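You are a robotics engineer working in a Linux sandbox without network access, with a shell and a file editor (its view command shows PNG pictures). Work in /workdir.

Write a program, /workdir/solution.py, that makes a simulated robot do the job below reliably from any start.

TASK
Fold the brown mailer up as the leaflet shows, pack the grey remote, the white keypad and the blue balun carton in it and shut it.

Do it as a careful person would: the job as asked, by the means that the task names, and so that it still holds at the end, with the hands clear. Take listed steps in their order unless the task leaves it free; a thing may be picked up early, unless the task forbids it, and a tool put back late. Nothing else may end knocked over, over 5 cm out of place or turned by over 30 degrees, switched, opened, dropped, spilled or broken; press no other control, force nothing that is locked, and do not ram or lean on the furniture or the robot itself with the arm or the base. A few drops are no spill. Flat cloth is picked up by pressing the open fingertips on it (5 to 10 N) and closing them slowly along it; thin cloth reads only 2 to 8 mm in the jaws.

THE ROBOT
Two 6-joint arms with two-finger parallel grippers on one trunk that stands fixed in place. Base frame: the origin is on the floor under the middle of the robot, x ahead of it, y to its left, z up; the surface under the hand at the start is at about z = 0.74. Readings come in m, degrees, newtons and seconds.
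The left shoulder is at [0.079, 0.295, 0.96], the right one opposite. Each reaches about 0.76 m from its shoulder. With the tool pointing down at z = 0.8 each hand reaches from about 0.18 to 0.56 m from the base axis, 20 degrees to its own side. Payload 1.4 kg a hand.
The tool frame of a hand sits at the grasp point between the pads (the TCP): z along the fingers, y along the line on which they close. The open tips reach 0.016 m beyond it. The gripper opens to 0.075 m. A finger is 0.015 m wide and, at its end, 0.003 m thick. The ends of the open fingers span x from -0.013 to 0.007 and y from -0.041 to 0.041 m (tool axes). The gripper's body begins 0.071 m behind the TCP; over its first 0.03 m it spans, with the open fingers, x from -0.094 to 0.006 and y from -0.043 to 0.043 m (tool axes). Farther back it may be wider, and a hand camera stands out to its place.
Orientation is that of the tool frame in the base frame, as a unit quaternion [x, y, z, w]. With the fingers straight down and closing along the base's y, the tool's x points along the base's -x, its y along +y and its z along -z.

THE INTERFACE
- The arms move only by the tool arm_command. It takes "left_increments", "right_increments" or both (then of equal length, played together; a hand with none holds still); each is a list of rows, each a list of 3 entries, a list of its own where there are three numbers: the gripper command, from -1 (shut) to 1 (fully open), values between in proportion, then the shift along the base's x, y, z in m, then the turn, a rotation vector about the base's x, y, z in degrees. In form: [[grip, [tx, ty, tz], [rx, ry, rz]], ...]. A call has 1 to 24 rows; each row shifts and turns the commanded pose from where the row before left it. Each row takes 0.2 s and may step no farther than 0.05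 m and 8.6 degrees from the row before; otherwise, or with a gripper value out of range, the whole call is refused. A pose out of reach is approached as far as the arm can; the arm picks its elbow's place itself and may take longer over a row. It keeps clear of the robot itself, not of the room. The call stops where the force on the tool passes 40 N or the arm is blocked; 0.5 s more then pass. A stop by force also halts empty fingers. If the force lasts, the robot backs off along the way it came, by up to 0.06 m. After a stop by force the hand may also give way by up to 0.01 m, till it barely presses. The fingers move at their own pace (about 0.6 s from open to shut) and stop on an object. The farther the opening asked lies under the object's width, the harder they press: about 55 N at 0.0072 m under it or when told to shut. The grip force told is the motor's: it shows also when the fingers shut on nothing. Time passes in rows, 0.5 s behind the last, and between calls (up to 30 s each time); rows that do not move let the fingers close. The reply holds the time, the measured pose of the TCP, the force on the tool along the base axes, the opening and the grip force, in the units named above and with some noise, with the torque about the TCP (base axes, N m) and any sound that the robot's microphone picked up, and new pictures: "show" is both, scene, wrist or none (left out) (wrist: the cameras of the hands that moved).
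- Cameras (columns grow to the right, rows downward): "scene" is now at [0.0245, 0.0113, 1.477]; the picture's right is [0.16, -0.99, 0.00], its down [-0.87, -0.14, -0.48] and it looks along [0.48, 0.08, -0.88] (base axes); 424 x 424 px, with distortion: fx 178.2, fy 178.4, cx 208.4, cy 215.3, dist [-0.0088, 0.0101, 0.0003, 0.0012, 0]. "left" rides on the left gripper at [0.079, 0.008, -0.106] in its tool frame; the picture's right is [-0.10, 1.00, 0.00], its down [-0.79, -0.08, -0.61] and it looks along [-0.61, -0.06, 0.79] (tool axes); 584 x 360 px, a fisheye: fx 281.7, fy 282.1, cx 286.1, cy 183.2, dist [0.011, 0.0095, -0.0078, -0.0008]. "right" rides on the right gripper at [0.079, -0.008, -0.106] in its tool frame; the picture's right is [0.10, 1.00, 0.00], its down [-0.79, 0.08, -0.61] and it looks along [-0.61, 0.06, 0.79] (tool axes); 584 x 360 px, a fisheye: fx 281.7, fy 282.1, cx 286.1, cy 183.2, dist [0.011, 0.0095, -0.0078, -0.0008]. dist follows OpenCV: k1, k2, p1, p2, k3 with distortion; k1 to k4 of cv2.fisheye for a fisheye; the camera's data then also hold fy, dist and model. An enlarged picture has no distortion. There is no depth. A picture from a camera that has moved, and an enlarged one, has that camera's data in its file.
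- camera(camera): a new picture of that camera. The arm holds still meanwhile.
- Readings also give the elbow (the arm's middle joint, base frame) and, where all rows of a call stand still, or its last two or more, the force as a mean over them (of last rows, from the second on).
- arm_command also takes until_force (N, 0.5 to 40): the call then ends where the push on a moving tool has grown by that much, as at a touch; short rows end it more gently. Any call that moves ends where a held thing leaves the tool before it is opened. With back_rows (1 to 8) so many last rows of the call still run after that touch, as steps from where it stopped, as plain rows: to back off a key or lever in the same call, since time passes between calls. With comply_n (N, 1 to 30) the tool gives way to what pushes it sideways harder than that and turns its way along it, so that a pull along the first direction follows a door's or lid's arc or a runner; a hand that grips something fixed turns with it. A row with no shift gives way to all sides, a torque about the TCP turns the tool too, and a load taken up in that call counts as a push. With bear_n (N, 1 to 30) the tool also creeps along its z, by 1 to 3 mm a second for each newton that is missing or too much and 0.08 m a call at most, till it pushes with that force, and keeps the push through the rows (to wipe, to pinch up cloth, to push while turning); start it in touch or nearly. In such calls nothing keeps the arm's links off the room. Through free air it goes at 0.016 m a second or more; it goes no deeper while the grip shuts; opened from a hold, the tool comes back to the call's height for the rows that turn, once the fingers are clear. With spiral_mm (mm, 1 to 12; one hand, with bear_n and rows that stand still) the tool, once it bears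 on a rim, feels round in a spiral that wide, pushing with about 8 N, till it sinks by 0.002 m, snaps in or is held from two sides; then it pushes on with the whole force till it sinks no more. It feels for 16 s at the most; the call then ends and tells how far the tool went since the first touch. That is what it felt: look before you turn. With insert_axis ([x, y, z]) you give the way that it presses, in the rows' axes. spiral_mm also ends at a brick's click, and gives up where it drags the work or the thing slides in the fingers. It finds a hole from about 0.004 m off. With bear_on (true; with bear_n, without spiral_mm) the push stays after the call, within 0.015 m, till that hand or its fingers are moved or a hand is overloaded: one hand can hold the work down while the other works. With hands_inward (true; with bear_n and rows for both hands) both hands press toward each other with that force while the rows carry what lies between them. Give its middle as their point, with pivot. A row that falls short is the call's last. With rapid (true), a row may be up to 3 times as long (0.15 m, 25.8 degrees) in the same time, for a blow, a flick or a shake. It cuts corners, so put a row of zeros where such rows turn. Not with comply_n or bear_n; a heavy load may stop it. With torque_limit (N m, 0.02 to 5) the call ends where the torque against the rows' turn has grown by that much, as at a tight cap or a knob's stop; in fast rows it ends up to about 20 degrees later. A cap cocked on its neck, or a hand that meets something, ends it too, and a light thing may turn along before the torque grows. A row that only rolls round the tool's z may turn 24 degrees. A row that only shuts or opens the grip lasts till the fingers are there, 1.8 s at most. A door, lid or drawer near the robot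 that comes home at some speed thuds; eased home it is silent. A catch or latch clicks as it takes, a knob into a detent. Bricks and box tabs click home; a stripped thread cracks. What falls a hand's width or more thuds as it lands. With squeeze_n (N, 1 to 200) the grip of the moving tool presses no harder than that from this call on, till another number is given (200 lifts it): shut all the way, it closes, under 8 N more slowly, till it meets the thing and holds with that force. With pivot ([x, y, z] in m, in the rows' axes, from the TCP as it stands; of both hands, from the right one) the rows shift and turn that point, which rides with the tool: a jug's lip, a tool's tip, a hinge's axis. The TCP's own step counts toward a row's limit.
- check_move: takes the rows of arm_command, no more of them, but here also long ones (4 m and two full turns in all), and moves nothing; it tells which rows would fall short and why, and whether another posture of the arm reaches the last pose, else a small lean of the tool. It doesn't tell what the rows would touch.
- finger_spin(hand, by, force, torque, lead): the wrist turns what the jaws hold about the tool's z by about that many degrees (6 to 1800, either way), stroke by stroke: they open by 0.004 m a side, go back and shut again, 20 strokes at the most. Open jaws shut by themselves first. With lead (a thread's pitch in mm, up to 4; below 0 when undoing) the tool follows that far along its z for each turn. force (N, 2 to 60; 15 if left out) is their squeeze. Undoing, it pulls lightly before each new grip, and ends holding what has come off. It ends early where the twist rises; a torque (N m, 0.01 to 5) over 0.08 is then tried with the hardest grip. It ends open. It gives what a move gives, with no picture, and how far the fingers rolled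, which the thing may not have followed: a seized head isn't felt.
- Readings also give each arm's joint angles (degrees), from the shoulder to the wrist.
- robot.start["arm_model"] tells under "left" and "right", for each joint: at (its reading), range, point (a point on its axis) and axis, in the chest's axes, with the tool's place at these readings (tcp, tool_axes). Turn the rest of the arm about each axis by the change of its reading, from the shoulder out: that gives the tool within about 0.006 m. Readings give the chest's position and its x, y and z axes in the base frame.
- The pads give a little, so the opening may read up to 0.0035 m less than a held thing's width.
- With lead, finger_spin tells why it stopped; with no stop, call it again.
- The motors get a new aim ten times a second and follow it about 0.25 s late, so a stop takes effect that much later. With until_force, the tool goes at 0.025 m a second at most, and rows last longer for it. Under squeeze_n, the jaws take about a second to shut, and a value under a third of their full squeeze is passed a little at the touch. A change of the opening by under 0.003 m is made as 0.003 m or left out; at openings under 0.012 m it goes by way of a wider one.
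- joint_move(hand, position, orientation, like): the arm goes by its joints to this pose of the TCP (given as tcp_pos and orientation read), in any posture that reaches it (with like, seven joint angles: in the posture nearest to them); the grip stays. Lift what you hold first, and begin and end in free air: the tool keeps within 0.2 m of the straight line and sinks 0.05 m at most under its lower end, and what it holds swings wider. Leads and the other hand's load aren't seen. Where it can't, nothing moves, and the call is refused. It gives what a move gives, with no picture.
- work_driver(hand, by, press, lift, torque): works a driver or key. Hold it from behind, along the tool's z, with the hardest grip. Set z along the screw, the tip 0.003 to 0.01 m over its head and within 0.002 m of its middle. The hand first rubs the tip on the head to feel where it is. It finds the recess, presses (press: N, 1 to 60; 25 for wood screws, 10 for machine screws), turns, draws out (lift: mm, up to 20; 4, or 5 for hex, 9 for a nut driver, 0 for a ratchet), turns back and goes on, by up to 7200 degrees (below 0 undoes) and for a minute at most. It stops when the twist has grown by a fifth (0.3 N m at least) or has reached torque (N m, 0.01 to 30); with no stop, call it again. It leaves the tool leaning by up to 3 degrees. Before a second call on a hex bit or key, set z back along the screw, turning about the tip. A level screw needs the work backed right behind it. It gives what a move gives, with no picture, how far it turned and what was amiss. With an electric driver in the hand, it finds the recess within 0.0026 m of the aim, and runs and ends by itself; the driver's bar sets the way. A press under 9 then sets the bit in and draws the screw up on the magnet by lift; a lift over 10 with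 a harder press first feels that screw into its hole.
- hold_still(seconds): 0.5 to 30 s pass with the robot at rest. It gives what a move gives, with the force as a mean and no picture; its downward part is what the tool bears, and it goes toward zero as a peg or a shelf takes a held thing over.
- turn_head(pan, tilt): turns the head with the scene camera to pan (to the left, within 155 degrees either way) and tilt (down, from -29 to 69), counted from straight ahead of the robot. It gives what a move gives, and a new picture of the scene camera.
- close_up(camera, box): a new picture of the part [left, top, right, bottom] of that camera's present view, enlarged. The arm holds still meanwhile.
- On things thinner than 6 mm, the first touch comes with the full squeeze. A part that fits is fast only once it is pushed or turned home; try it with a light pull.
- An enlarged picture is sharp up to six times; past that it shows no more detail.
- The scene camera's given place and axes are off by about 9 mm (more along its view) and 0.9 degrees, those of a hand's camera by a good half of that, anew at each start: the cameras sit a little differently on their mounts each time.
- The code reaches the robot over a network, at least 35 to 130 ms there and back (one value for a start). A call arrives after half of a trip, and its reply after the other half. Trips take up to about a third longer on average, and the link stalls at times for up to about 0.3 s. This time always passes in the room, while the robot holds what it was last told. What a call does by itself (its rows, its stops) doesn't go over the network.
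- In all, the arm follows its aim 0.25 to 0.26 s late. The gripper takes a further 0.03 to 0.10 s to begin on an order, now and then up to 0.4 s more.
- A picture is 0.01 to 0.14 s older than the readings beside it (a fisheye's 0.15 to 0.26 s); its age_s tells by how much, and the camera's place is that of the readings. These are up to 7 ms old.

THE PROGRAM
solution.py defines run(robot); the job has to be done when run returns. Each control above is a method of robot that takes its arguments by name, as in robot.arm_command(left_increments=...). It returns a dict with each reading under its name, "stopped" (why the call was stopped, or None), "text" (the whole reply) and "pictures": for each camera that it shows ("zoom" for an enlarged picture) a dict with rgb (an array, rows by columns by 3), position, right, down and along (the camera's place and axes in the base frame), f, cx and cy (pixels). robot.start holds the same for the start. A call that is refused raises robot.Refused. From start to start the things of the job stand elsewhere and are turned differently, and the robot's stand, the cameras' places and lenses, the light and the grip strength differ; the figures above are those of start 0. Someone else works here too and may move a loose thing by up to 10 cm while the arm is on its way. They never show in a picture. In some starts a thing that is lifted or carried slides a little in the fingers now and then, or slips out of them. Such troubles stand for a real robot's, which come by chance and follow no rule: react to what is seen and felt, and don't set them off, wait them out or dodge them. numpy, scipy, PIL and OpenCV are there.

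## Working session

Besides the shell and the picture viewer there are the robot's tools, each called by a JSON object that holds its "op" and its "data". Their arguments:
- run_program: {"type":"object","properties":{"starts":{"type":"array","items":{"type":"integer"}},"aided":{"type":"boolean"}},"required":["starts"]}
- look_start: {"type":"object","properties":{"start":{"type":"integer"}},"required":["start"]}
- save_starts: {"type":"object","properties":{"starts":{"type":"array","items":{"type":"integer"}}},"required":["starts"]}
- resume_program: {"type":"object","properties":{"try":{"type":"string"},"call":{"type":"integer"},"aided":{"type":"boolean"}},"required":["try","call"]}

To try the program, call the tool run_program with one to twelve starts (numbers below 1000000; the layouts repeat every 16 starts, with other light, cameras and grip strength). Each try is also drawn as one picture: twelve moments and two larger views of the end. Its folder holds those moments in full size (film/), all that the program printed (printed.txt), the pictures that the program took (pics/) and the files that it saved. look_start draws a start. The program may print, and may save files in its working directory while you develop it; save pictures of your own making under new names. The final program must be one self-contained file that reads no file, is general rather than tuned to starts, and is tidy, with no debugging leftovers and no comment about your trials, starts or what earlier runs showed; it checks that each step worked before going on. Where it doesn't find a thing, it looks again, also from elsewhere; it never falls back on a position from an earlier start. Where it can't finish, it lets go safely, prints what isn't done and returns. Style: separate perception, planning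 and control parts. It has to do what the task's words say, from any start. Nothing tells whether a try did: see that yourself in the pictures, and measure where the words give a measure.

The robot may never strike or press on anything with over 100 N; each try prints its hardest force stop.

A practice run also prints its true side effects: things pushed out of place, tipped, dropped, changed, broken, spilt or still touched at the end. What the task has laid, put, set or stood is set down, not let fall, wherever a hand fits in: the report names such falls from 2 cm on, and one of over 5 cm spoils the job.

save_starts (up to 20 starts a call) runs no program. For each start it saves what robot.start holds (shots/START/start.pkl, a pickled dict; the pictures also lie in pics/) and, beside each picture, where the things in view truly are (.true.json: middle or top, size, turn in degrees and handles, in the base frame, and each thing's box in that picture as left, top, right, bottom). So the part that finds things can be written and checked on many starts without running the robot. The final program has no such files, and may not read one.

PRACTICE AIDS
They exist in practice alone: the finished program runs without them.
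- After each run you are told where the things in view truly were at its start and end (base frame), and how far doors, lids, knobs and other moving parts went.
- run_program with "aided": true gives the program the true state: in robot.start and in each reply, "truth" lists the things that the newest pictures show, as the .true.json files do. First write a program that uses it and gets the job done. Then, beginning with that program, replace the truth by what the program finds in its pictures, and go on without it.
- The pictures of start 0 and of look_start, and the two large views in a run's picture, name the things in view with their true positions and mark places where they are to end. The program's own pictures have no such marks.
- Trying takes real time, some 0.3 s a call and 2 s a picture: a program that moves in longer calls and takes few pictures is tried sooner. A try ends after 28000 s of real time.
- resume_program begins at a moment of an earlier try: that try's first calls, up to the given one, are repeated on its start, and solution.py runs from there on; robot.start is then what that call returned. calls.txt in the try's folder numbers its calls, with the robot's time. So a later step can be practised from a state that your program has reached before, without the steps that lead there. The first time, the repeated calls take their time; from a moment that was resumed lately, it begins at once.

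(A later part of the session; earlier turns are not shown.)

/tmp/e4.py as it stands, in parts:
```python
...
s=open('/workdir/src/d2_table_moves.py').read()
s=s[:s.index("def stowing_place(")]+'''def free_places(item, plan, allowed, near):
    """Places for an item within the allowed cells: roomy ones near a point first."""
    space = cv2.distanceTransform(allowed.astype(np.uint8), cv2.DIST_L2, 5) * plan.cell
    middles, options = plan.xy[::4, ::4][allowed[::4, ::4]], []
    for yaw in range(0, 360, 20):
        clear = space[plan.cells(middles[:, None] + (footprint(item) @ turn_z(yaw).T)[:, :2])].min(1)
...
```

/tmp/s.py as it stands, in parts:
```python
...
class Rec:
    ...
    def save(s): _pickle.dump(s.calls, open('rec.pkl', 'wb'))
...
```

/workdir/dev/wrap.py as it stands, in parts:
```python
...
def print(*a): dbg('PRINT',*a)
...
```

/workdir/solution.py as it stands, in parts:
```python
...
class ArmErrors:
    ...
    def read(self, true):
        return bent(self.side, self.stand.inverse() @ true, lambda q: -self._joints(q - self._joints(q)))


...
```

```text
truly, at the start (base frame, m): brown mailer middle [0.397, -0.035, 0.741], turned -78.0 degrees; grey remote middle [0.336, 0.267, 0.748], turned 94.0 degrees; brown mailer inside top [0.401, -0.035, 0.743], turned -78.0 degrees; white keypad middle [0.355, -0.294, 0.748], turned -115.0 degrees; blue balun carton middle [0.345, -0.478, 0.748], turned -129.0 degrees; brown mailer right front ear middle [0.335, -0.172, 0.741], turned to -0.0 degrees (shut 90.0, open 0.0); brown mailer right wall top middle [0.432, -0.201, 0.741], turned to 0.0 degrees (shut 90.0, open 0.0); brown mailer right outer wall middle [0.425, -0.164, 0.741], turned to -0.0 degrees (shut 90.0, open 0.0); brown mailer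 right inner wall middle [0.44, -0.236, 0.741], turned to 0.0 degrees (shut 90.0, open 0.0); brown mailer left front ear middle [0.285, 0.063, 0.741], turned to -0.0 degrees (shut 90.0, open 0.0); brown mailer front wall middle [0.309, -0.054, 0.741], turned to 0.0 degrees (shut 90.0, open 0.0); brown mailer left outer wall middle [0.369, 0.094, 0.741], turned to -0.0 degrees (shut 90.0, open 0.0); brown mailer right back ear middle [0.509, -0.134, 0.741], turned to 0.0 degrees (shut 90.0, open 0.0); brown mailer left wall top middle [0.361, 0.13, 0.741], turned to 0.0 degrees (shut 90.0, open 0.0); brown mailer left inner wall middle [0.354, 0.165, 0.741], turned to 0.0 degrees (shut 90.0, open 0.0); brown mailer back wall middle [0.485, -0.016, 0.741], turned to -0.0 degrees (shut 90.0, open 0.0)
truly, at the end (base frame, m): brown mailer middle [0.395, -0.012, 0.741], turned -105.0 degrees; brown mailer right wall top middle [0.37, -0.104, 0.809], turned to 88.6 degrees (shut 90.0, open 0.0); brown mailer right outer wall middle [0.37, -0.107, 0.775], turned to 89.6 degrees (shut 90.0, open 0.0); brown mailer right front ear middle [0.34, -0.095, 0.774], turned to 89.5 degrees (shut 90.0, open 0.0); brown mailer right inner wall middle [0.371, -0.1, 0.776], turned to 90.8 degrees (shut 90.0, open 0.0); brown mailer right lid wing middle [0.374, -0.095, 0.782], turned to 92.6 degrees (shut 90.0, open 0.0); brown mailer left front ear middle [0.389, 0.089, 0.774], turned to 89.5 degrees (shut 90.0, open 0.0); brown mailer left wall top middle [0.419, 0.08, 0.809], turned to 89.2 degrees (shut 90.0, open 0.0); brown mailer left outer wall middle [0.42, 0.084, 0.775], turned to 89.6 degrees (shut 90.0, open 0.0); brown mailer left inner wall middle [0.419, 0.077, 0.776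], turned to 90.2 degrees (shut 90.0, open 0.0); brown mailer left lid wing middle [0.419, 0.071, 0.782], turned to 92.0 degrees (shut 90.0, open 0.0); brown mailer lid middle [0.395, -0.012, 0.806], turned to 91.2 degrees (shut 90.0, open 0.0); brown mailer tuck flap middle [0.343, 0.002, 0.774], turned to 88.4 degrees (shut 90.0, open 0.0); brown mailer front wall middle [0.34, 0.003, 0.775], turned to 89.4 degrees (shut 90.0, open 0.0); brown mailer back wall middle [0.449, -0.026, 0.775], turned to 91.0 degrees (shut 90.0, open 0.0); leaflet middle [0.714, -0.39, 0.873], turned -84.0 degrees
truly, parts that move: brown mailer right front ear turns from 90 (shut) to 0 (open) degrees: -0 at the start, -0.1 to 157.3 on the way, 89.5 at the end; brown mailer right wall top turns from 90 (shut) to 0 (open) degrees: 0 at the start, -0.9 to 99.4 on the way, 88.6 at the end; brown mailer right outer wall turns from 90 (shut) to 0 (open) degrees: -0 at the start, -0 to 90.4 on the way, 89.6 at the end; brown mailer right inner wall turns from 90 (shut) to 0 (open) degrees: 0 at the start, 0 to 109.5 on the way, 90.8 at the end; brown mailer left front ear turns from 90 (shut) to 0 (open) degrees: -0 at the start, -0.1 to 151.8 on the way, 89.5 at the end; brown mailer front wall turns from 90 (shut) to 0 (open) degrees: 0 at the start, 0 to 129.3 on the way, 89.4 at the end; brown mailer left outer wall turns from 90 (shut) to 0 (open) degrees: -0 at the start, -0 to 90.5 on the way, 89.6 at the end; brown mailer right back ear turns from 90 (shut) to 0 (open) degrees: 0 at the start, -16.8 to 148 on the way, 89.5 at the end
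The mailer is folded, packed and shut.

start 73017: the program ran to its end; ended at 1126 s after 615 calls; force stops 0; side effects: none; picture: runs/135_start73017/film.png
truly, at the start (base frame, m): brown mailer middle [0.437, -0.094, 0.741], turned -85.0 degrees; grey remote middle [0.5, 0.227, 0.748], turned -177.0 degrees; brown mailer inside top [0.441, -0.094, 0.743], turned -85.0 degrees; white keypad middle [0.515, -0.496, 0.748], turned 6.0 degrees; blue balun carton middle [0.408, -0.389, 0.748], turned 160.0 degrees; brown mailer right front ear middle [0.358, -0.221, 0.741], turned to -0.0 degrees (shut 90.0, open 0.0); brown mailer right outer wall middle [0.448, -0.225, 0.741], turned to -0.0 degrees (shut 90.0, open 0.0); brown mailer right wall top middle [0.451, -0.262, 0.741], turned to 0.0 degrees (shut 90.0, open 0.0); brown mailer front wall middle [0.347, -0.101, 0.741], turned to 0.0 degrees (shut 90.0, open 0.0); brown mailer right inner wall middle [0.454, -0.298, 0.741], turned to 0.0 degrees (shut 90.0, open 0.0); brown mailer right back ear middle [0.535, -0.206, 0.741], turned to 0.0 degrees (shut 90.0, open 0.0); brown mailer left front ear middle [0.338, 0.018, 0.741], turned to -0.0 degrees (shut 90.0, open 0.0); brown mailer back wall middle [0.526, -0.086, 0.741], turned to -0.0 degrees (shut 90.0, open 0.0); brown mailer left inner wall middle [0.42, 0.11, 0.741], turned to 0.0 degrees (shut 90.0, open 0.0); brown mailer left outer wall middle [0.426, 0.038, 0.741], turned to -0.0 degrees (shut 90.0, open 0.0); brown mailer left wall top middle [0.423, 0.074, 0.741], turned to 0.0 degrees (shut 90.0, open 0.0)
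truly, at the end (base frame, m): brown mailer middle [0.402, -0.019, 0.741], turned -104.0 degrees; brown mailer right wall top middle [0.378, -0.111, 0.809], turned to 89.8 degrees (shut 90.0, open 0.0); brown mailer right outer wall middle [0.378, -0.114, 0.775], turned to 89.6 degrees (shut 90.0, open 0.0); brown mailer right front ear middle [0.348, -0.103, 0.774], turned to 89.5 degrees (shut 90.0, open 0.0); brown mailer right inner wall middle [0.379, -0.107, 0.776], turned to 89.6 degrees (shut 90.0, open 0.0); brown mailer right lid wing middle [0.382, -0.102, 0.781], turned to 93.8 degrees (shut 90.0, open 0.0); brown mailer left front ear middle [0.395, 0.081, 0.774], turned to 89.5 degrees (shut 90.0, open 0.0); brown mailer left wall top middle [0.426, 0.073, 0.809], turned to 89.4 degrees (shut 90.0, open 0.0); brown mailer left outer wall middle [0.426, 0.076, 0.775], turned to 89.6 degrees (shut 90.0, open 0.0); brown mailer left inner wall middle [0.425, 0.07, 0.776], turned to 90.0 degrees (shut 90.0, open 0.0); brown mailer left lid wing middle [0.425, 0.065, 0.781], turned to 89.2 degrees (shut 90.0, open 0.0); brown mailer lid middle [0.402, -0.019, 0.806], turned to 91.4 degrees (shut 90.0, open 0.0); brown mailer front wall middle [0.347, -0.005, 0.775], turned to 89.4 degrees (shut 90.0, open 0.0); brown mailer tuck flap middle [0.35, -0.006, 0.774], turned to 88.2 degrees (shut 90.0, open 0.0); brown mailer back wall middle [0.456, -0.033, 0.775], turned to 91.0 degrees (shut 90.0, open 0.0)
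truly, parts that move: brown mailer right front ear turns from 90 (shut) to 0 (open) degrees: -0 at the start, -1.5 to 154.4 on the way, 89.5 at the end; brown mailer right outer wall turns from 90 (shut) to 0 (open) degrees: -0 at the start, -0.1 to 90.4 on the way, 89.6 at the end; brown mailer right wall top turns from 90 (shut) to 0 (open) degrees: 0 at the start, -1 to 99.4 on the way, 89.8 at the end; brown mailer front wall turns from 90 (shut) to 0 (open) degrees: 0 at the start, 0 to 134.4 on the way, 89.4 at the end; brown mailer right inner wall turns from 90 (shut) to 0 (open) degrees: 0 at the start, 0 to 106.2 on the way, 89.6 at the end; brown mailer right back ear turns from 90 (shut) to 0 (open) degrees: 0 at the start, -15.8 to 147.2 on the way, 89.5 at the end; brown mailer left front ear turns from 90 (shut) to 0 (open) degrees: -0 at the start, -1.5 to 151 on the way, 89.5 at the end; brown mailer back wall turns from 90 (shut) to 0 (open) degrees: -0 at the start, -0 to 92.4 on the way, 91 at the end
The mailer is folded, packed and shut.

start 73018: the program ran to its end; ended at 1153 s after 673 calls; force stops 0; side effects: none; picture: runs/135_start73018/film.png
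truly, at the start (base frame, m): brown mailer middle [0.315, -0.104, 0.741], turned -94.0 degrees; grey remote middle [0.359, 0.242, 0.748], turned 15.0 degrees; brown mailer inside top [0.319, -0.104, 0.743], turned -94.0 degrees; white keypad middle [0.281, -0.383, 0.748], turned 90.0 degrees; blue balun carton middle [0.497, -0.367, 0.748], turned -113.0 degrees; brown mailer left front ear middle [0.233, 0.021, 0.741], turned to -0.0 degrees (shut 90.0, open 0.0); brown mailer left outer wall middle [0.323, 0.028, 0.741], turned to -0.0 degrees (shut 90.0, open 0.0); brown mailer left wall top middle [0.325, 0.065, 0.741], turned to 0.0 degrees (shut 90.0, open 0.0); brown mailer left inner wall middle [0.327, 0.101, 0.741], turned to 0.0 degrees (shut 90.0, open 0.0); brown mailer front wall middle [0.225, -0.098, 0.741], turned to 0.0 degrees (shut 90.0, open 0.0); brown mailer left back ear middle [0.41, 0.011, 0.741], turned to 0.0 degrees (shut 90.0, open 0.0); brown mailer right inner wall middle [0.302, -0.309, 0.741], turned to 0.0 degrees (shut 90.0, open 0.0); brown mailer back wall middle [0.405, -0.109, 0.741], turned to -0.0 degrees (shut 90.0, open 0.0); brown mailer right wall top middle [0.304, -0.272, 0.741], turned to 0.0 degrees (shut 90.0, open 0.0); brown mailer right outer wall middle [0.307, -0.236, 0.741], turned to -0.0 degrees (shut 90.0, open 0.0); brown mailer right front ear middle [0.219, -0.218, 0.741], turned to -0.0 degrees (shut 90.0, open 0.0)
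truly, at the end (base frame, m): brown mailer middle [0.393, -0.011, 0.741], turned -103.0 degrees; brown mailer right wall top middle [0.371, -0.104, 0.809], turned to 90.2 degrees (shut 90.0, open 0.0); brown mailer right outer wall middle [0.37, -0.107, 0.775], turned to 89.6 degrees (shut 90.0, open 0.0); brown mailer right front ear middle [0.34, -0.097, 0.774], turned to 89.5 degrees (shut 90.0, open 0.0); brown mailer right inner wall middle [0.372, -0.1, 0.776], turned to 89.2 degrees (shut 90.0, open 0.0); brown mailer right lid wing middle [0.374, -0.095, 0.782], turned to 93.2 degrees (shut 90.0, open 0.0); brown mailer left front ear middle [0.383, 0.088, 0.774], turned to 89.5 degrees (shut 90.0, open 0.0); brown mailer left wall top middle [0.414, 0.081, 0.809], turned to 88.3 degrees (shut 90.0, open 0.0); brown mailer left outer wall middle [0.415, 0.085, 0.775], turned to 89.6 degrees (shut 90.0, open 0.0); brown mailer left inner wall middle [0.413, 0.078, 0.776], turned to 91.1 degrees (shut 90.0, open 0.0); brown mailer left lid wing middle [0.413, 0.071, 0.782], turned to 94.9 degrees (shut 90.0, open 0.0); brown mailer lid middle [0.393, -0.011, 0.807], turned to 90.6 degrees (shut 90.0, open 0.0); brown mailer tuck flap middle [0.34, 0.001, 0.775], turned to 89.1 degrees (shut 90.0, open 0.0); brown mailer front wall middle [0.337, 0.002, 0.775], turned to 89.3 degrees (shut 90.0, open 0.0); brown mailer back wall middle [0.447, -0.024, 0.775], turned to 91.0 degrees (shut 90.0, open 0.0); leaflet middle [0.717, -0.447, 0.873], turned -93.0 degrees
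truly, parts that move: brown mailer left front ear turns from 90 (shut) to 0 (open) degrees: -0 at the start, -0 to 154.3 on the way, 89.5 at the end; brown mailer left outer wall turns from 90 (shut) to 0 (open) degrees: -0 at the start, -0 to 90.4 on the way, 89.6 at the end; brown mailer left wall top turns from 90 (shut) to 0 (open) degrees: 0 at the start, -0.1 to 94.7 on the way, 88.3 at the end; brown mailer left inner wall turns from 90 (shut) to 0 (open) degrees: 0 at the start, 0 to 110.2 on the way, 91.1 at the end; brown mailer front wall turns from 90 (shut) to 0 (open) degrees: 0 at the start, -0.1 to 130.4 on the way, 89.3 at the end; brown mailer left back ear turns from 90 (shut) to 0 (open) degrees: 0 at the start, -14.2 to 147.1 on the way, 89.5 at the end; brown mailer right inner wall turns from 90 (shut) to 0 (open) degrees: 0 at the start, 0 to 111 on the way, 89.2 at the end; brown mailer back wall turns from 90 (shut) to 0 (open) degrees: -0 at the start, -0 to 92.4 on the way, 91 at the end
The mailer is folded, packed and shut.

start 73019: the program ran to its end; ended at 1326 s after 716 calls; force stops 0; side effects: none; picture: runs/135_start73019/film.png
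truly, at the start (base frame, m): brown mailer middle [0.484, -0.174, 0.741], turned 16.0 degrees; grey remote middle [0.518, 0.251, 0.748], turned -117.0 degrees; brown mailer inside top [0.483, -0.171, 0.743], turned 16.0 degrees; white keypad middle [0.528, -0.367, 0.748], turned 67.0 degrees; blue balun carton middle [0.518, -0.538, 0.748], turned 6.0 degrees; brown mailer left lid wing middle [0.328, -0.033, 0.741], turned to 0.0 degrees (shut 90.0, open 0.0); brown mailer left back ear middle [0.345, -0.122, 0.741], turned to 0.0 degrees (shut 90.0, open 0.0); brown mailer tuck flap middle [0.412, 0.079, 0.741], turned to -0.0 degrees (shut 90.0, open 0.0); brown mailer lid middle [0.436, -0.003, 0.741], turned to -0.0 degrees (shut 90.0, open 0.0); brown mailer back wall middle [0.46, -0.088, 0.741], turned to -0.0 degrees (shut 90.0, open 0.0); brown mailer left wall top middle [0.322, -0.221, 0.741], turned to -0.0 degrees (shut 90.0, open 0.0); brown mailer left outer wall middle [0.358, -0.211, 0.741], turned to -0.0 degrees (shut 90.0, open 0.0); brown mailer left inner wall middle [0.287, -0.231, 0.741], turned to -0.0 degrees (shut 90.0, open 0.0); emitter middle [0.488, -0.73, 0.763], turned -90.0 degrees; brown mailer right lid wing middle [0.543, 0.028, 0.741], turned to 0.0 degrees (shut 90.0, open 0.0); ribbed block middle [0.488, -0.73, 0.748], turned -90.0 degrees
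truly, at the end (base frame, m): brown mailer middle [0.383, -0.015, 0.741], turned -108.0 degrees; brown mailer right wall top middle [0.353, -0.106, 0.808], turned to 90.4 degrees (shut 90.0, open 0.0); brown mailer right outer wall middle [0.352, -0.109, 0.775], turned to 89.6 degrees (shut 90.0, open 0.0); brown mailer right inner wall middle [0.355, -0.102, 0.775], turned to 89.0 degrees (shut 90.0, open 0.0); brown mailer right lid wing middle [0.358, -0.098, 0.781], turned to 91.2 degrees (shut 90.0, open 0.0); brown mailer right front ear middle [0.323, -0.096, 0.774], turned to 89.5 degrees (shut 90.0, open 0.0); brown mailer left front ear middle [0.382, 0.085, 0.774], turned to 89.5 degrees (shut 90.0, open 0.0); brown mailer left wall top middle [0.412, 0.075, 0.809], turned to 90.2 degrees (shut 90.0, open 0.0); brown mailer left outer wall middle [0.413, 0.079, 0.775], turned to 89.6 degrees (shut 90.0, open 0.0); brown mailer left inner wall middle [0.411, 0.072, 0.776], turned to 89.2 degrees (shut 90.0, open 0.0); brown mailer left lid wing middle [0.411, 0.067, 0.781], turned to 89.3 degrees (shut 90.0, open 0.0); brown mailer lid middle [0.383, -0.015, 0.806], turned to 91.4 degrees (shut 90.0, open 0.0); brown mailer back wall middle [0.436, -0.032, 0.775], turned to 91.0 degrees (shut 90.0, open 0.0); brown mailer front wall middle [0.329, 0.002, 0.775], turned to 89.4 degrees (shut 90.0, open 0.0); brown mailer tuck flap middle [0.332, 0.001, 0.774], turned to 88.2 degrees (shut 90.0, open 0.0)
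truly, parts that move: brown mailer left lid wing turns from 90 (shut) to 0 (open) degrees: 0 at the start, -0.1 to 152.1 on the way, 89.3 at the end; brown mailer left back ear turns from 90 (shut) to 0 (open) degrees: 0 at the start, -18.9 to 144.3 on the way, 89.5 at the end; brown mailer tuck flap turns from 90 (shut) to 0 (open) degrees: -0 at the start, -0 to 130.3 on the way, 88.2 at the end; brown mailer lid turns from 90 (shut) to 0 (open) degrees: -0 at the start, -5.3 to 91.5 on the way, 91.4 at the end; brown mailer back wall turns from 90 (shut) to 0 (open) degrees: -0 at the start, -0.2 to 92.4 on the way, 91 at the end; brown mailer left wall top turns from 90 (shut) to 0 (open) degrees: -0 at the start, -0 to 97.5 on the way, 90.2 at the end; brown mailer left outer wall turns from 90 (shut) to 0 (open) degrees: -0 at the start, -0.4 to 90.4 on the way, 89.6 at the end; brown mailer left inner wall turns from 90 (shut) to 0 (open) degrees: -0 at the start, -0 to 101 on the way, 89.2 at the end
The mailer is folded, packed and shut.

start 73020: the program ran to its end; ended at 1179 s after 666 calls; force stops 0; side effects: none; picture: runs/135_start73020/film.png
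truly, at the start (base frame, m): brown mailer middle [0.489, -0.12, 0.741], turned 29.0 degrees; grey remote middle [0.414, 0.235, 0.748], turned -96.0 degrees; brown mailer inside top [0.487, -0.116, 0.743], turned 29.0 degrees; white keypad middle [0.508, -0.35, 0.748], turned -72.0 degrees; blue balun carton middle [0.38, -0.364, 0.748], turned 105.0 degrees; brown mailer left lid wing middle [0.304, -0.019, 0.741], turned to 0.0 degrees (shut 90.0, open 0.0); brown mailer left inner wall middle [0.31, -0.22, 0.741], turned to 0.0 degrees (shut 90.0, open 0.0); brown mailer left wall top middle [0.342, -0.203, 0.741], turned to -0.0 degrees (shut 90.0, open 0.0); brown mailer left outer wall middle [0.374, -0.185, 0.741], turned to -0.0 degrees (shut 90.0, open 0.0); brown mailer left front ear middle [0.428, -0.256, 0.741], turned to -0.0 degrees (shut 90.0, open 0.0); brown mailer left back ear middle [0.341, -0.101, 0.741], turned to 0.0 degrees (shut 90.0, open 0.0); brown mailer lid middle [0.401, 0.036, 0.741], turned to -0.0 degrees (shut 90.0, open 0.0); brown mailer tuck flap middle [0.36, 0.109, 0.741], turned to -0.0 degrees (shut 90.0, open 0.0); brown mailer back wall middle [0.445, -0.041, 0.741], turned to -0.0 degrees (shut 90.0, open 0.0); brown mailer front wall middle [0.533, -0.198, 0.741], turned to 0.0 degrees (shut 90.0, open 0.0); brown mailer right lid wing middle [0.499, 0.09, 0.741], turned to 0.0 degrees (shut 90.0, open 0.0)
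truly, at the end (base frame, m): brown mailer middle [0.381, -0.012, 0.741], turned -106.0 degrees; brown mailer right wall top middle [0.356, -0.104, 0.809], turned to 89.4 degrees (shut 90.0, open 0.0); brown mailer right outer wall middle [0.355, -0.107, 0.775], turned to 89.6 degrees (shut 90.0, open 0.0); brown mailer right inner wall middle [0.357, -0.1, 0.776], turned to 90.0 degrees (shut 90.0, open 0.0); brown mailer right front ear middle [0.325, -0.095, 0.774], turned to 89.5 degrees (shut 90.0, open 0.0); brown mailer right lid wing middle [0.36, -0.094, 0.782], turned to 94.8 degrees (shut 90.0, open 0.0); brown mailer left front ear middle [0.376, 0.088, 0.774], turned to 89.5 degrees (shut 90.0, open 0.0); brown mailer left wall top middle [0.407, 0.08, 0.809], turned to 88.5 degrees (shut 90.0, open 0.0); brown mailer left outer wall middle [0.408, 0.083, 0.775], turned to 89.6 degrees (shut 90.0, open 0.0); brown mailer left inner wall middle [0.406, 0.076, 0.776], turned to 90.9 degrees (shut 90.0, open 0.0); brown mailer left lid wing middle [0.406, 0.071, 0.782], turned to 91.4 degrees (shut 90.0, open 0.0); brown mailer lid middle [0.382, -0.012, 0.807], turned to 90.9 degrees (shut 90.0, open 0.0); brown mailer back wall middle [0.435, -0.027, 0.775], turned to 90.9 degrees (shut 90.0, open 0.0); brown mailer tuck flap middle [0.329, 0.002, 0.775], turned to 88.8 degrees (shut 90.0, open 0.0); brown mailer front wall middle [0.327, 0.003, 0.775], turned to 89.4 degrees (shut 90.0, open 0.0)
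truly, parts that move: brown mailer left lid wing turns from 90 (shut) to 0 (open) degrees: 0 at the start, -0.1 to 155.9 on the way, 91.4 at the end; brown mailer left inner wall turns from 90 (shut) to 0 (open) degrees: 0 at the start, -0.1 to 110 on the way, 90.9 at the end; brown mailer left wall top turns from 90 (shut) to 0 (open) degrees: -0 at the start, -0 to 98.1 on the way, 88.5 at the end; brown mailer left outer wall turns from 90 (shut) to 0 (open) degrees: -0 at the start, -0.3 to 90.4 on the way, 89.6 at the end; brown mailer left front ear turns from 90 (shut) to 0 (open) degrees: -0 at the start, -1.1 to 153.3 on the way, 89.5 at the end; brown mailer left back ear turns from 90 (shut) to 0 (open) degrees: 0 at the start, -16.8 to 147.8 on the way, 89.5 at the end; brown mailer lid turns from 90 (shut) to 0 (open) degrees: -0 at the start, -5.1 to 91.5 on the way, 90.9 at the end; brown mailer tuck flap turns from 90 (shut) to 0 (open) degrees: -0 at the start, -0.2 to 131.5 on the way, 88.8 at the end
Setback, the remote packed: stopped in row 4 (right hand): the held thing left the tool; the commanded pose is now the measured one
The mailer is folded, packed and shut.

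start 73021: the program ran to its end; ended at 1106 s after 629 calls; force stops 0; side effects: none; picture: runs/135_start73021/film.png
truly, at the start (base frame, m): brown mailer middle [0.365, 0.071, 0.741], turned -107.0 degrees; grey remote middle [0.529, 0.445, 0.748], turned 85.0 degrees; brown mailer inside top [0.369, 0.069, 0.743], turned -107.0 degrees; white keypad middle [0.533, -0.254, 0.748], turned -65.0 degrees; blue balun carton middle [0.399, -0.394, 0.748], turned 171.0 degrees; brown mailer left front ear middle [0.316, 0.212, 0.741], turned to -0.0 degrees (shut 90.0, open 0.0); brown mailer left outer wall middle [0.404, 0.197, 0.741], turned to -0.0 degrees (shut 90.0, open 0.0); brown mailer left wall top middle [0.415, 0.232, 0.741], turned to 0.0 degrees (shut 90.0, open 0.0); brown mailer front wall middle [0.279, 0.098, 0.741], turned to 0.0 degrees (shut 90.0, open 0.0); brown mailer left inner wall middle [0.426, 0.266, 0.741], turned to 0.0 degrees (shut 90.0, open 0.0); brown mailer left back ear middle [0.485, 0.159, 0.741], turned to 0.0 degrees (shut 90.0, open 0.0); brown mailer right wall top middle [0.314, -0.09, 0.741], turned to 0.0 degrees (shut 90.0, open 0.0); brown mailer back wall middle [0.451, 0.044, 0.741], turned to -0.0 degrees (shut 90.0, open 0.0); brown mailer right inner wall middle [0.303, -0.125, 0.741], turned to 0.0 degrees (shut 90.0, open 0.0); brown mailer right front ear middle [0.244, -0.017, 0.741], turned to -0.0 degrees (shut 90.0, open 0.0); brown mailer right outer wall middle [0.325, -0.055, 0.741], turned to -0.0 degrees (shut 90.0, open 0.0)
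truly, at the end (base frame, m): brown mailer middle [0.378, -0.019, 0.741], turned -104.0 degrees; brown mailer right wall top middle [0.355, -0.111, 0.809], turned to 89.8 degrees (shut 90.0, open 0.0); brown mailer right outer wall middle [0.354, -0.115, 0.775], turned to 89.6 degrees (shut 90.0, open 0.0); brown mailer right front ear middle [0.324, -0.103, 0.774], turned to 89.5 degrees (shut 90.0, open 0.0); brown mailer right inner wall middle [0.356, -0.108, 0.776], turned to 89.6 degrees (shut 90.0, open 0.0); brown mailer right lid wing middle [0.359, -0.102, 0.781], turned to 93.5 degrees (shut 90.0, open 0.0); brown mailer left front ear middle [0.371, 0.081, 0.774], turned to 89.5 degrees (shut 90.0, open 0.0); brown mailer left wall top middle [0.402, 0.073, 0.809], turned to 88.6 degrees (shut 90.0, open 0.0); brown mailer left outer wall middle [0.403, 0.077, 0.775], turned to 89.6 degrees (shut 90.0, open 0.0); brown mailer left inner wall middle [0.401, 0.07, 0.776], turned to 90.8 degrees (shut 90.0, open 0.0); brown mailer left lid wing middle [0.4, 0.062, 0.782], turned to 97.3 degrees (shut 90.0, open 0.0); emitter middle [0.438, -0.58, 0.763], turned -90.0 degrees; brown mailer lid middle [0.379, -0.019, 0.806], turned to 91.5 degrees (shut 90.0, open 0.0); ribbed block middle [0.438, -0.58, 0.748], turned -90.0 degrees; brown mailer front wall middle [0.323, -0.005, 0.775], turned to 89.4 degrees (shut 90.0, open 0.0); brown mailer tuck flap middle [0.326, -0.006, 0.774], turned to 88.1 degrees (shut 90.0, open 0.0)
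truly, parts that move: brown mailer left front ear turns from 90 (shut) to 0 (open) degrees: -0 at the start, -1.5 to 152 on the way, 89.5 at the end; brown mailer left outer wall turns from 90 (shut) to 0 (open) degrees: -0 at the start, -0 to 90.4 on the way, 89.6 at the end; brown mailer left wall top turns from 90 (shut) to 0 (open) degrees: 0 at the start, -0.2 to 98.4 on the way, 88.6 at the end; brown mailer front wall turns from 90 (shut) to 0 (open) degrees: 0 at the start, 0 to 135.2 on the way, 89.4 at the end; brown mailer left inner wall turns from 90 (shut) to 0 (open) degrees: 0 at the start, 0 to 109.5 on the way, 90.8 at the end; brown mailer left back ear turns from 90 (shut) to 0 (open) degrees: 0 at the start, -17.8 to 148.1 on the way, 89.5 at the end; brown mailer right wall top turns from 90 (shut) to 0 (open) degrees: 0 at the start, -0.9 to 99.4 on the way, 89.8 at the end; brown mailer back wall turns from 90 (shut) to 0 (open) degrees: -0 at the start, -0 to 91.8 on the way, 90.9 at the end
The mailer is folded, packed and shut.

start 73022: the program ran to its end; ended at 1248 s after 696 calls; force stops 0; side effects: none; picture: runs/135_start73022/film.png
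truly, at the start (base frame, m): brown mailer middle [0.529, -0.12, 0.741], turned 36.0 degrees; grey remote middle [0.474, 0.283, 0.748], turned 41.0 degrees; brown mailer inside top [0.527, -0.116, 0.743], turned 36.0 degrees; white keypad middle [0.39, -0.372, 0.748], turned 155.0 degrees; blue balun carton middle [0.635, -0.468, 0.748], turned 179.0 degrees; brown mailer left inner wall middle [0.364, -0.242, 0.741], turned to 0.0 degrees (shut 90.0, open 0.0); brown mailer left wall top middle [0.393, -0.22, 0.741], turned to 0.0 degrees (shut 90.0, open 0.0); brown mailer left lid wing middle [0.333, -0.043, 0.741], turned to 0.0 degrees (shut 90.0, open 0.0); brown mailer left outer wall middle [0.423, -0.198, 0.741], turned to -0.0 degrees (shut 90.0, open 0.0); brown mailer left front ear middle [0.485, -0.262, 0.741], turned to -0.0 degrees (shut 90.0, open 0.0); brown mailer tuck flap middle [0.373, 0.092, 0.741], turned to -0.0 degrees (shut 90.0, open 0.0); brown mailer left back ear middle [0.38, -0.12, 0.741], turned to 0.0 degrees (shut 90.0, open 0.0); brown mailer lid middle [0.423, 0.024, 0.741], turned to -0.0 degrees (shut 90.0, open 0.0); brown mailer back wall middle [0.476, -0.047, 0.741], turned to -0.0 degrees (shut 90.0, open 0.0); brown mailer front wall middle [0.583, -0.192, 0.741], turned to 0.0 degrees (shut 90.0, open 0.0); brown mailer right lid wing middle [0.513, 0.09, 0.741], turned to 0.0 degrees (shut 90.0, open 0.0)
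truly, at the end (base frame, m): brown mailer middle [0.388, -0.012, 0.741], turned -104.0 degrees; brown mailer right wall top middle [0.365, -0.104, 0.808], turned to 90.7 degrees (shut 90.0, open 0.0); brown mailer right outer wall middle [0.364, -0.107, 0.775], turned to 89.6 degrees (shut 90.0, open 0.0); brown mailer right front ear middle [0.334, -0.096, 0.774], turned to 89.5 degrees (shut 90.0, open 0.0); brown mailer right inner wall middle [0.365, -0.101, 0.775], turned to 88.7 degrees (shut 90.0, open 0.0); brown mailer right lid wing middle [0.368, -0.094, 0.782], turned to 96.3 degrees (shut 90.0, open 0.0); brown mailer left front ear middle [0.38, 0.088, 0.774], turned to 89.5 degrees (shut 90.0, open 0.0); brown mailer left wall top middle [0.411, 0.08, 0.809], turned to 89.9 degrees (shut 90.0, open 0.0); brown mailer left outer wall middle [0.412, 0.084, 0.775], turned to 89.6 degrees (shut 90.0, open 0.0); brown mailer left inner wall middle [0.41, 0.077, 0.776], turned to 89.5 degrees (shut 90.0, open 0.0); brown mailer left lid wing middle [0.41, 0.072, 0.782], turned to 90.2 degrees (shut 90.0, open 0.0); brown mailer lid middle [0.388, -0.012, 0.807], turned to 90.7 degrees (shut 90.0, open 0.0); brown mailer tuck flap middle [0.336, 0.001, 0.775], turned to 89.0 degrees (shut 90.0, open 0.0); brown mailer front wall middle [0.333, 0.002, 0.775], turned to 89.4 degrees (shut 90.0, open 0.0); brown mailer back wall middle [0.442, -0.026, 0.775], turned to 91.0 degrees (shut 90.0, open 0.0)
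truly, parts that move: brown mailer left inner wall turns from 90 (shut) to 0 (open) degrees: 0 at the start, 0 to 103.1 on the way, 89.5 at the end; brown mailer left wall top turns from 90 (shut) to 0 (open) degrees: 0 at the start, 0 to 95.6 on the way, 89.9 at the end; brown mailer left lid wing turns from 90 (shut) to 0 (open) degrees: 0 at the start, -0.1 to 153.7 on the way, 90.2 at the end; brown mailer left outer wall turns from 90 (shut) to 0 (open) degrees: -0 at the start, -0.4 to 90.4 on the way, 89.6 at the end; brown mailer left front ear turns from 90 (shut) to 0 (open) degrees: -0 at the start, -1.2 to 152.6 on the way, 89.5 at the end; brown mailer tuck flap turns from 90 (shut) to 0 (open) degrees: -0 at the start, -0 to 133.1 on the way, 89 at the end; brown mailer left back ear turns from 90 (shut) to 0 (open) degrees: 0 at the start, -17 to 148 on the way, 89.5 at the end; brown mailer lid turns from 90 (shut) to 0 (open) degrees: -0 at the start, -7.1 to 91.5 on the way, 90.7 at the end
The mailer is folded, packed and shut.
```

```bash
cd /workdir && python3 - <<'EOF'
import glob
from PIL import Image, ImageDraw
runs = sorted(glob.glob('runs/135_*')); S = 215
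sheet = Image.new('RGB', (S * 6, S * 4))
for k, d in enumerate(runs):
    z = sorted(glob.glob(d + '/pics/*_zoom.png'))
    for j, f in enumerate((z[-4], z[-1])):
        im = Image.open(f).convert('RGB'); w, h = im.size
        im = im.crop((int(w * .12), int(h * .12), int(w * .88), int(h * .88))).resize((S, S), Image.LANCZOS)
        ImageDraw.Draw(im).text((3, 3), d[-5:] + ' ' + f.split('/')[-1][:3], fill=(255, 0, 0))
        sheet.paste(im, (((k % 3) * 2 + j) * S, (k // 3) * S))
sheet.save('/tmp/endcheck0.png')
d='runs/135_start73020'
fs=[f for f in sorted(glob.glob(d+'/pics/*.png'))]
hand=[f for f in fs if f.endswith(('right.png','left.png')) and int(f.split('/')[-1][:3])>430]
print([f.split('/')[-1] for f in hand])
i=fs.index(hand[1]); pick=[hand[0]]+fs[i+1:i+4]
sh=Image.new('RGB',(1200,300))
for k,f in enumerate(pick):
    im=Image.open(f).convert('RGB'); im.thumbnail((300,300)); ImageDraw.Draw(im).text((3,3),f.split('/')[-1],fill=(255,0,0)); sh.paste(im,(k*300,0))
sh.save('/tmp/s.png')
EOF
cmp solution.py runs/135_start73022/solution.py && echo "solution.py is the tested file"
```

```text
['517_right.png', '524_right.png', '539_right.png', '547_right.png', '565_right.png', '575_right.png', '592_right.png', '599_right.png', '715_left.png', '724_left.png']
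solution.py is the tested file
```

View /tmp/endcheck0.png

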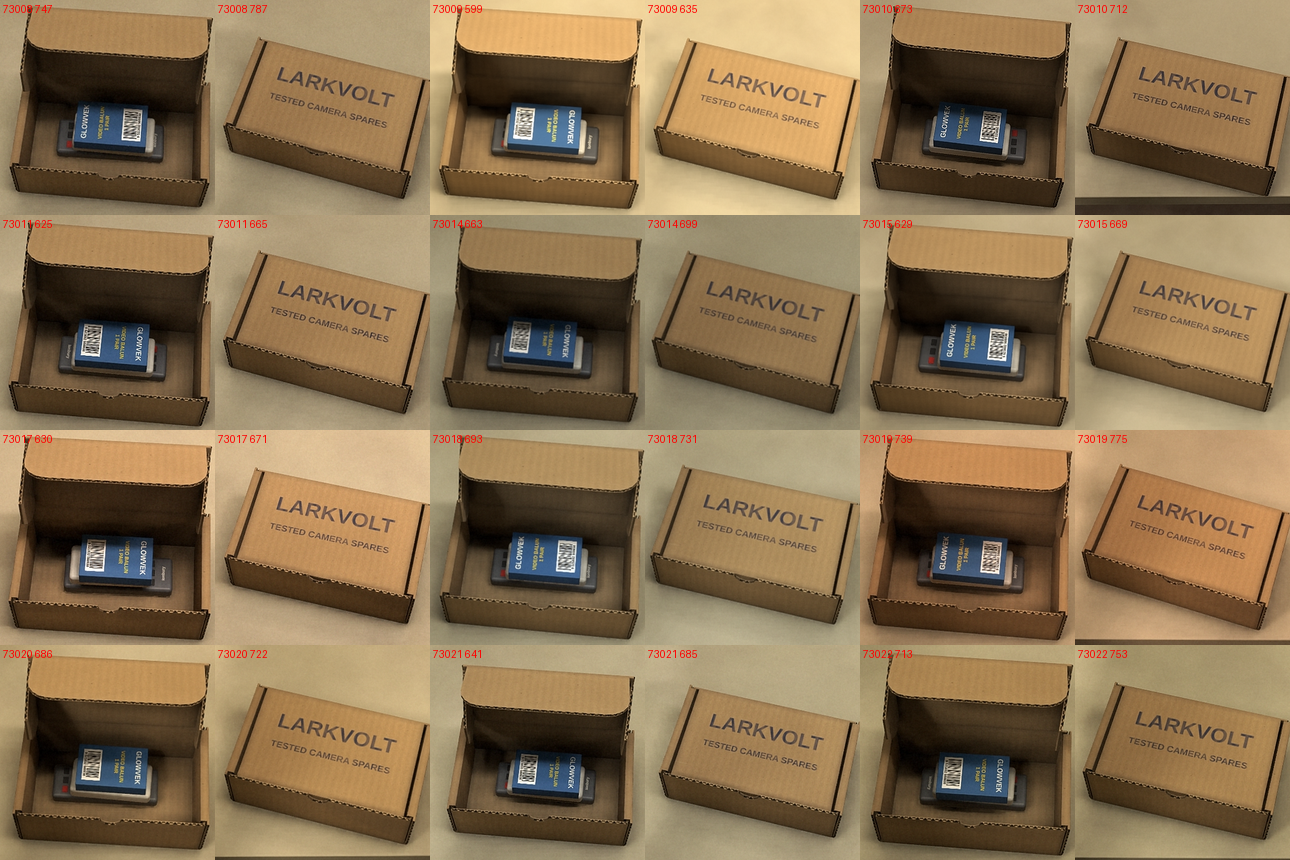

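View /tmp/s.png

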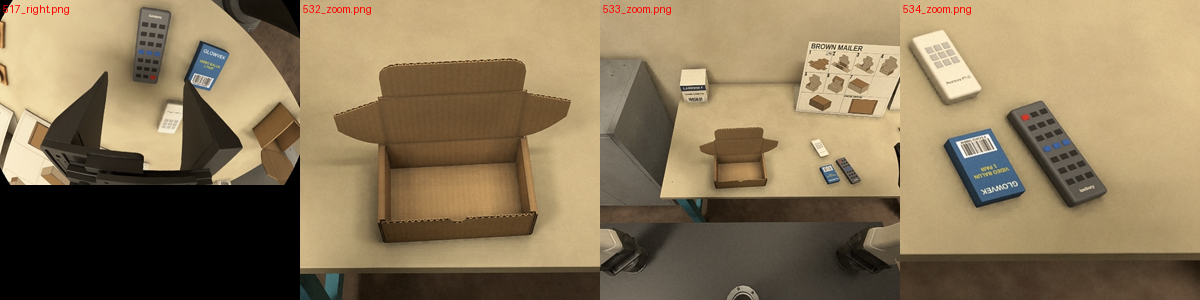

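```bash
cd /workdir && cmp solution.py final_v2.py && echo identical && python3 -c "import ast;ast.parse(open('solution.py').read());print('parses')" && wc -l solution.py && grep -nE "open\(|truth|pickle|imwrite|imread|\.save\(|np\.load" solution.py | head
```

```text
identical
parses
2414 solution.py
```

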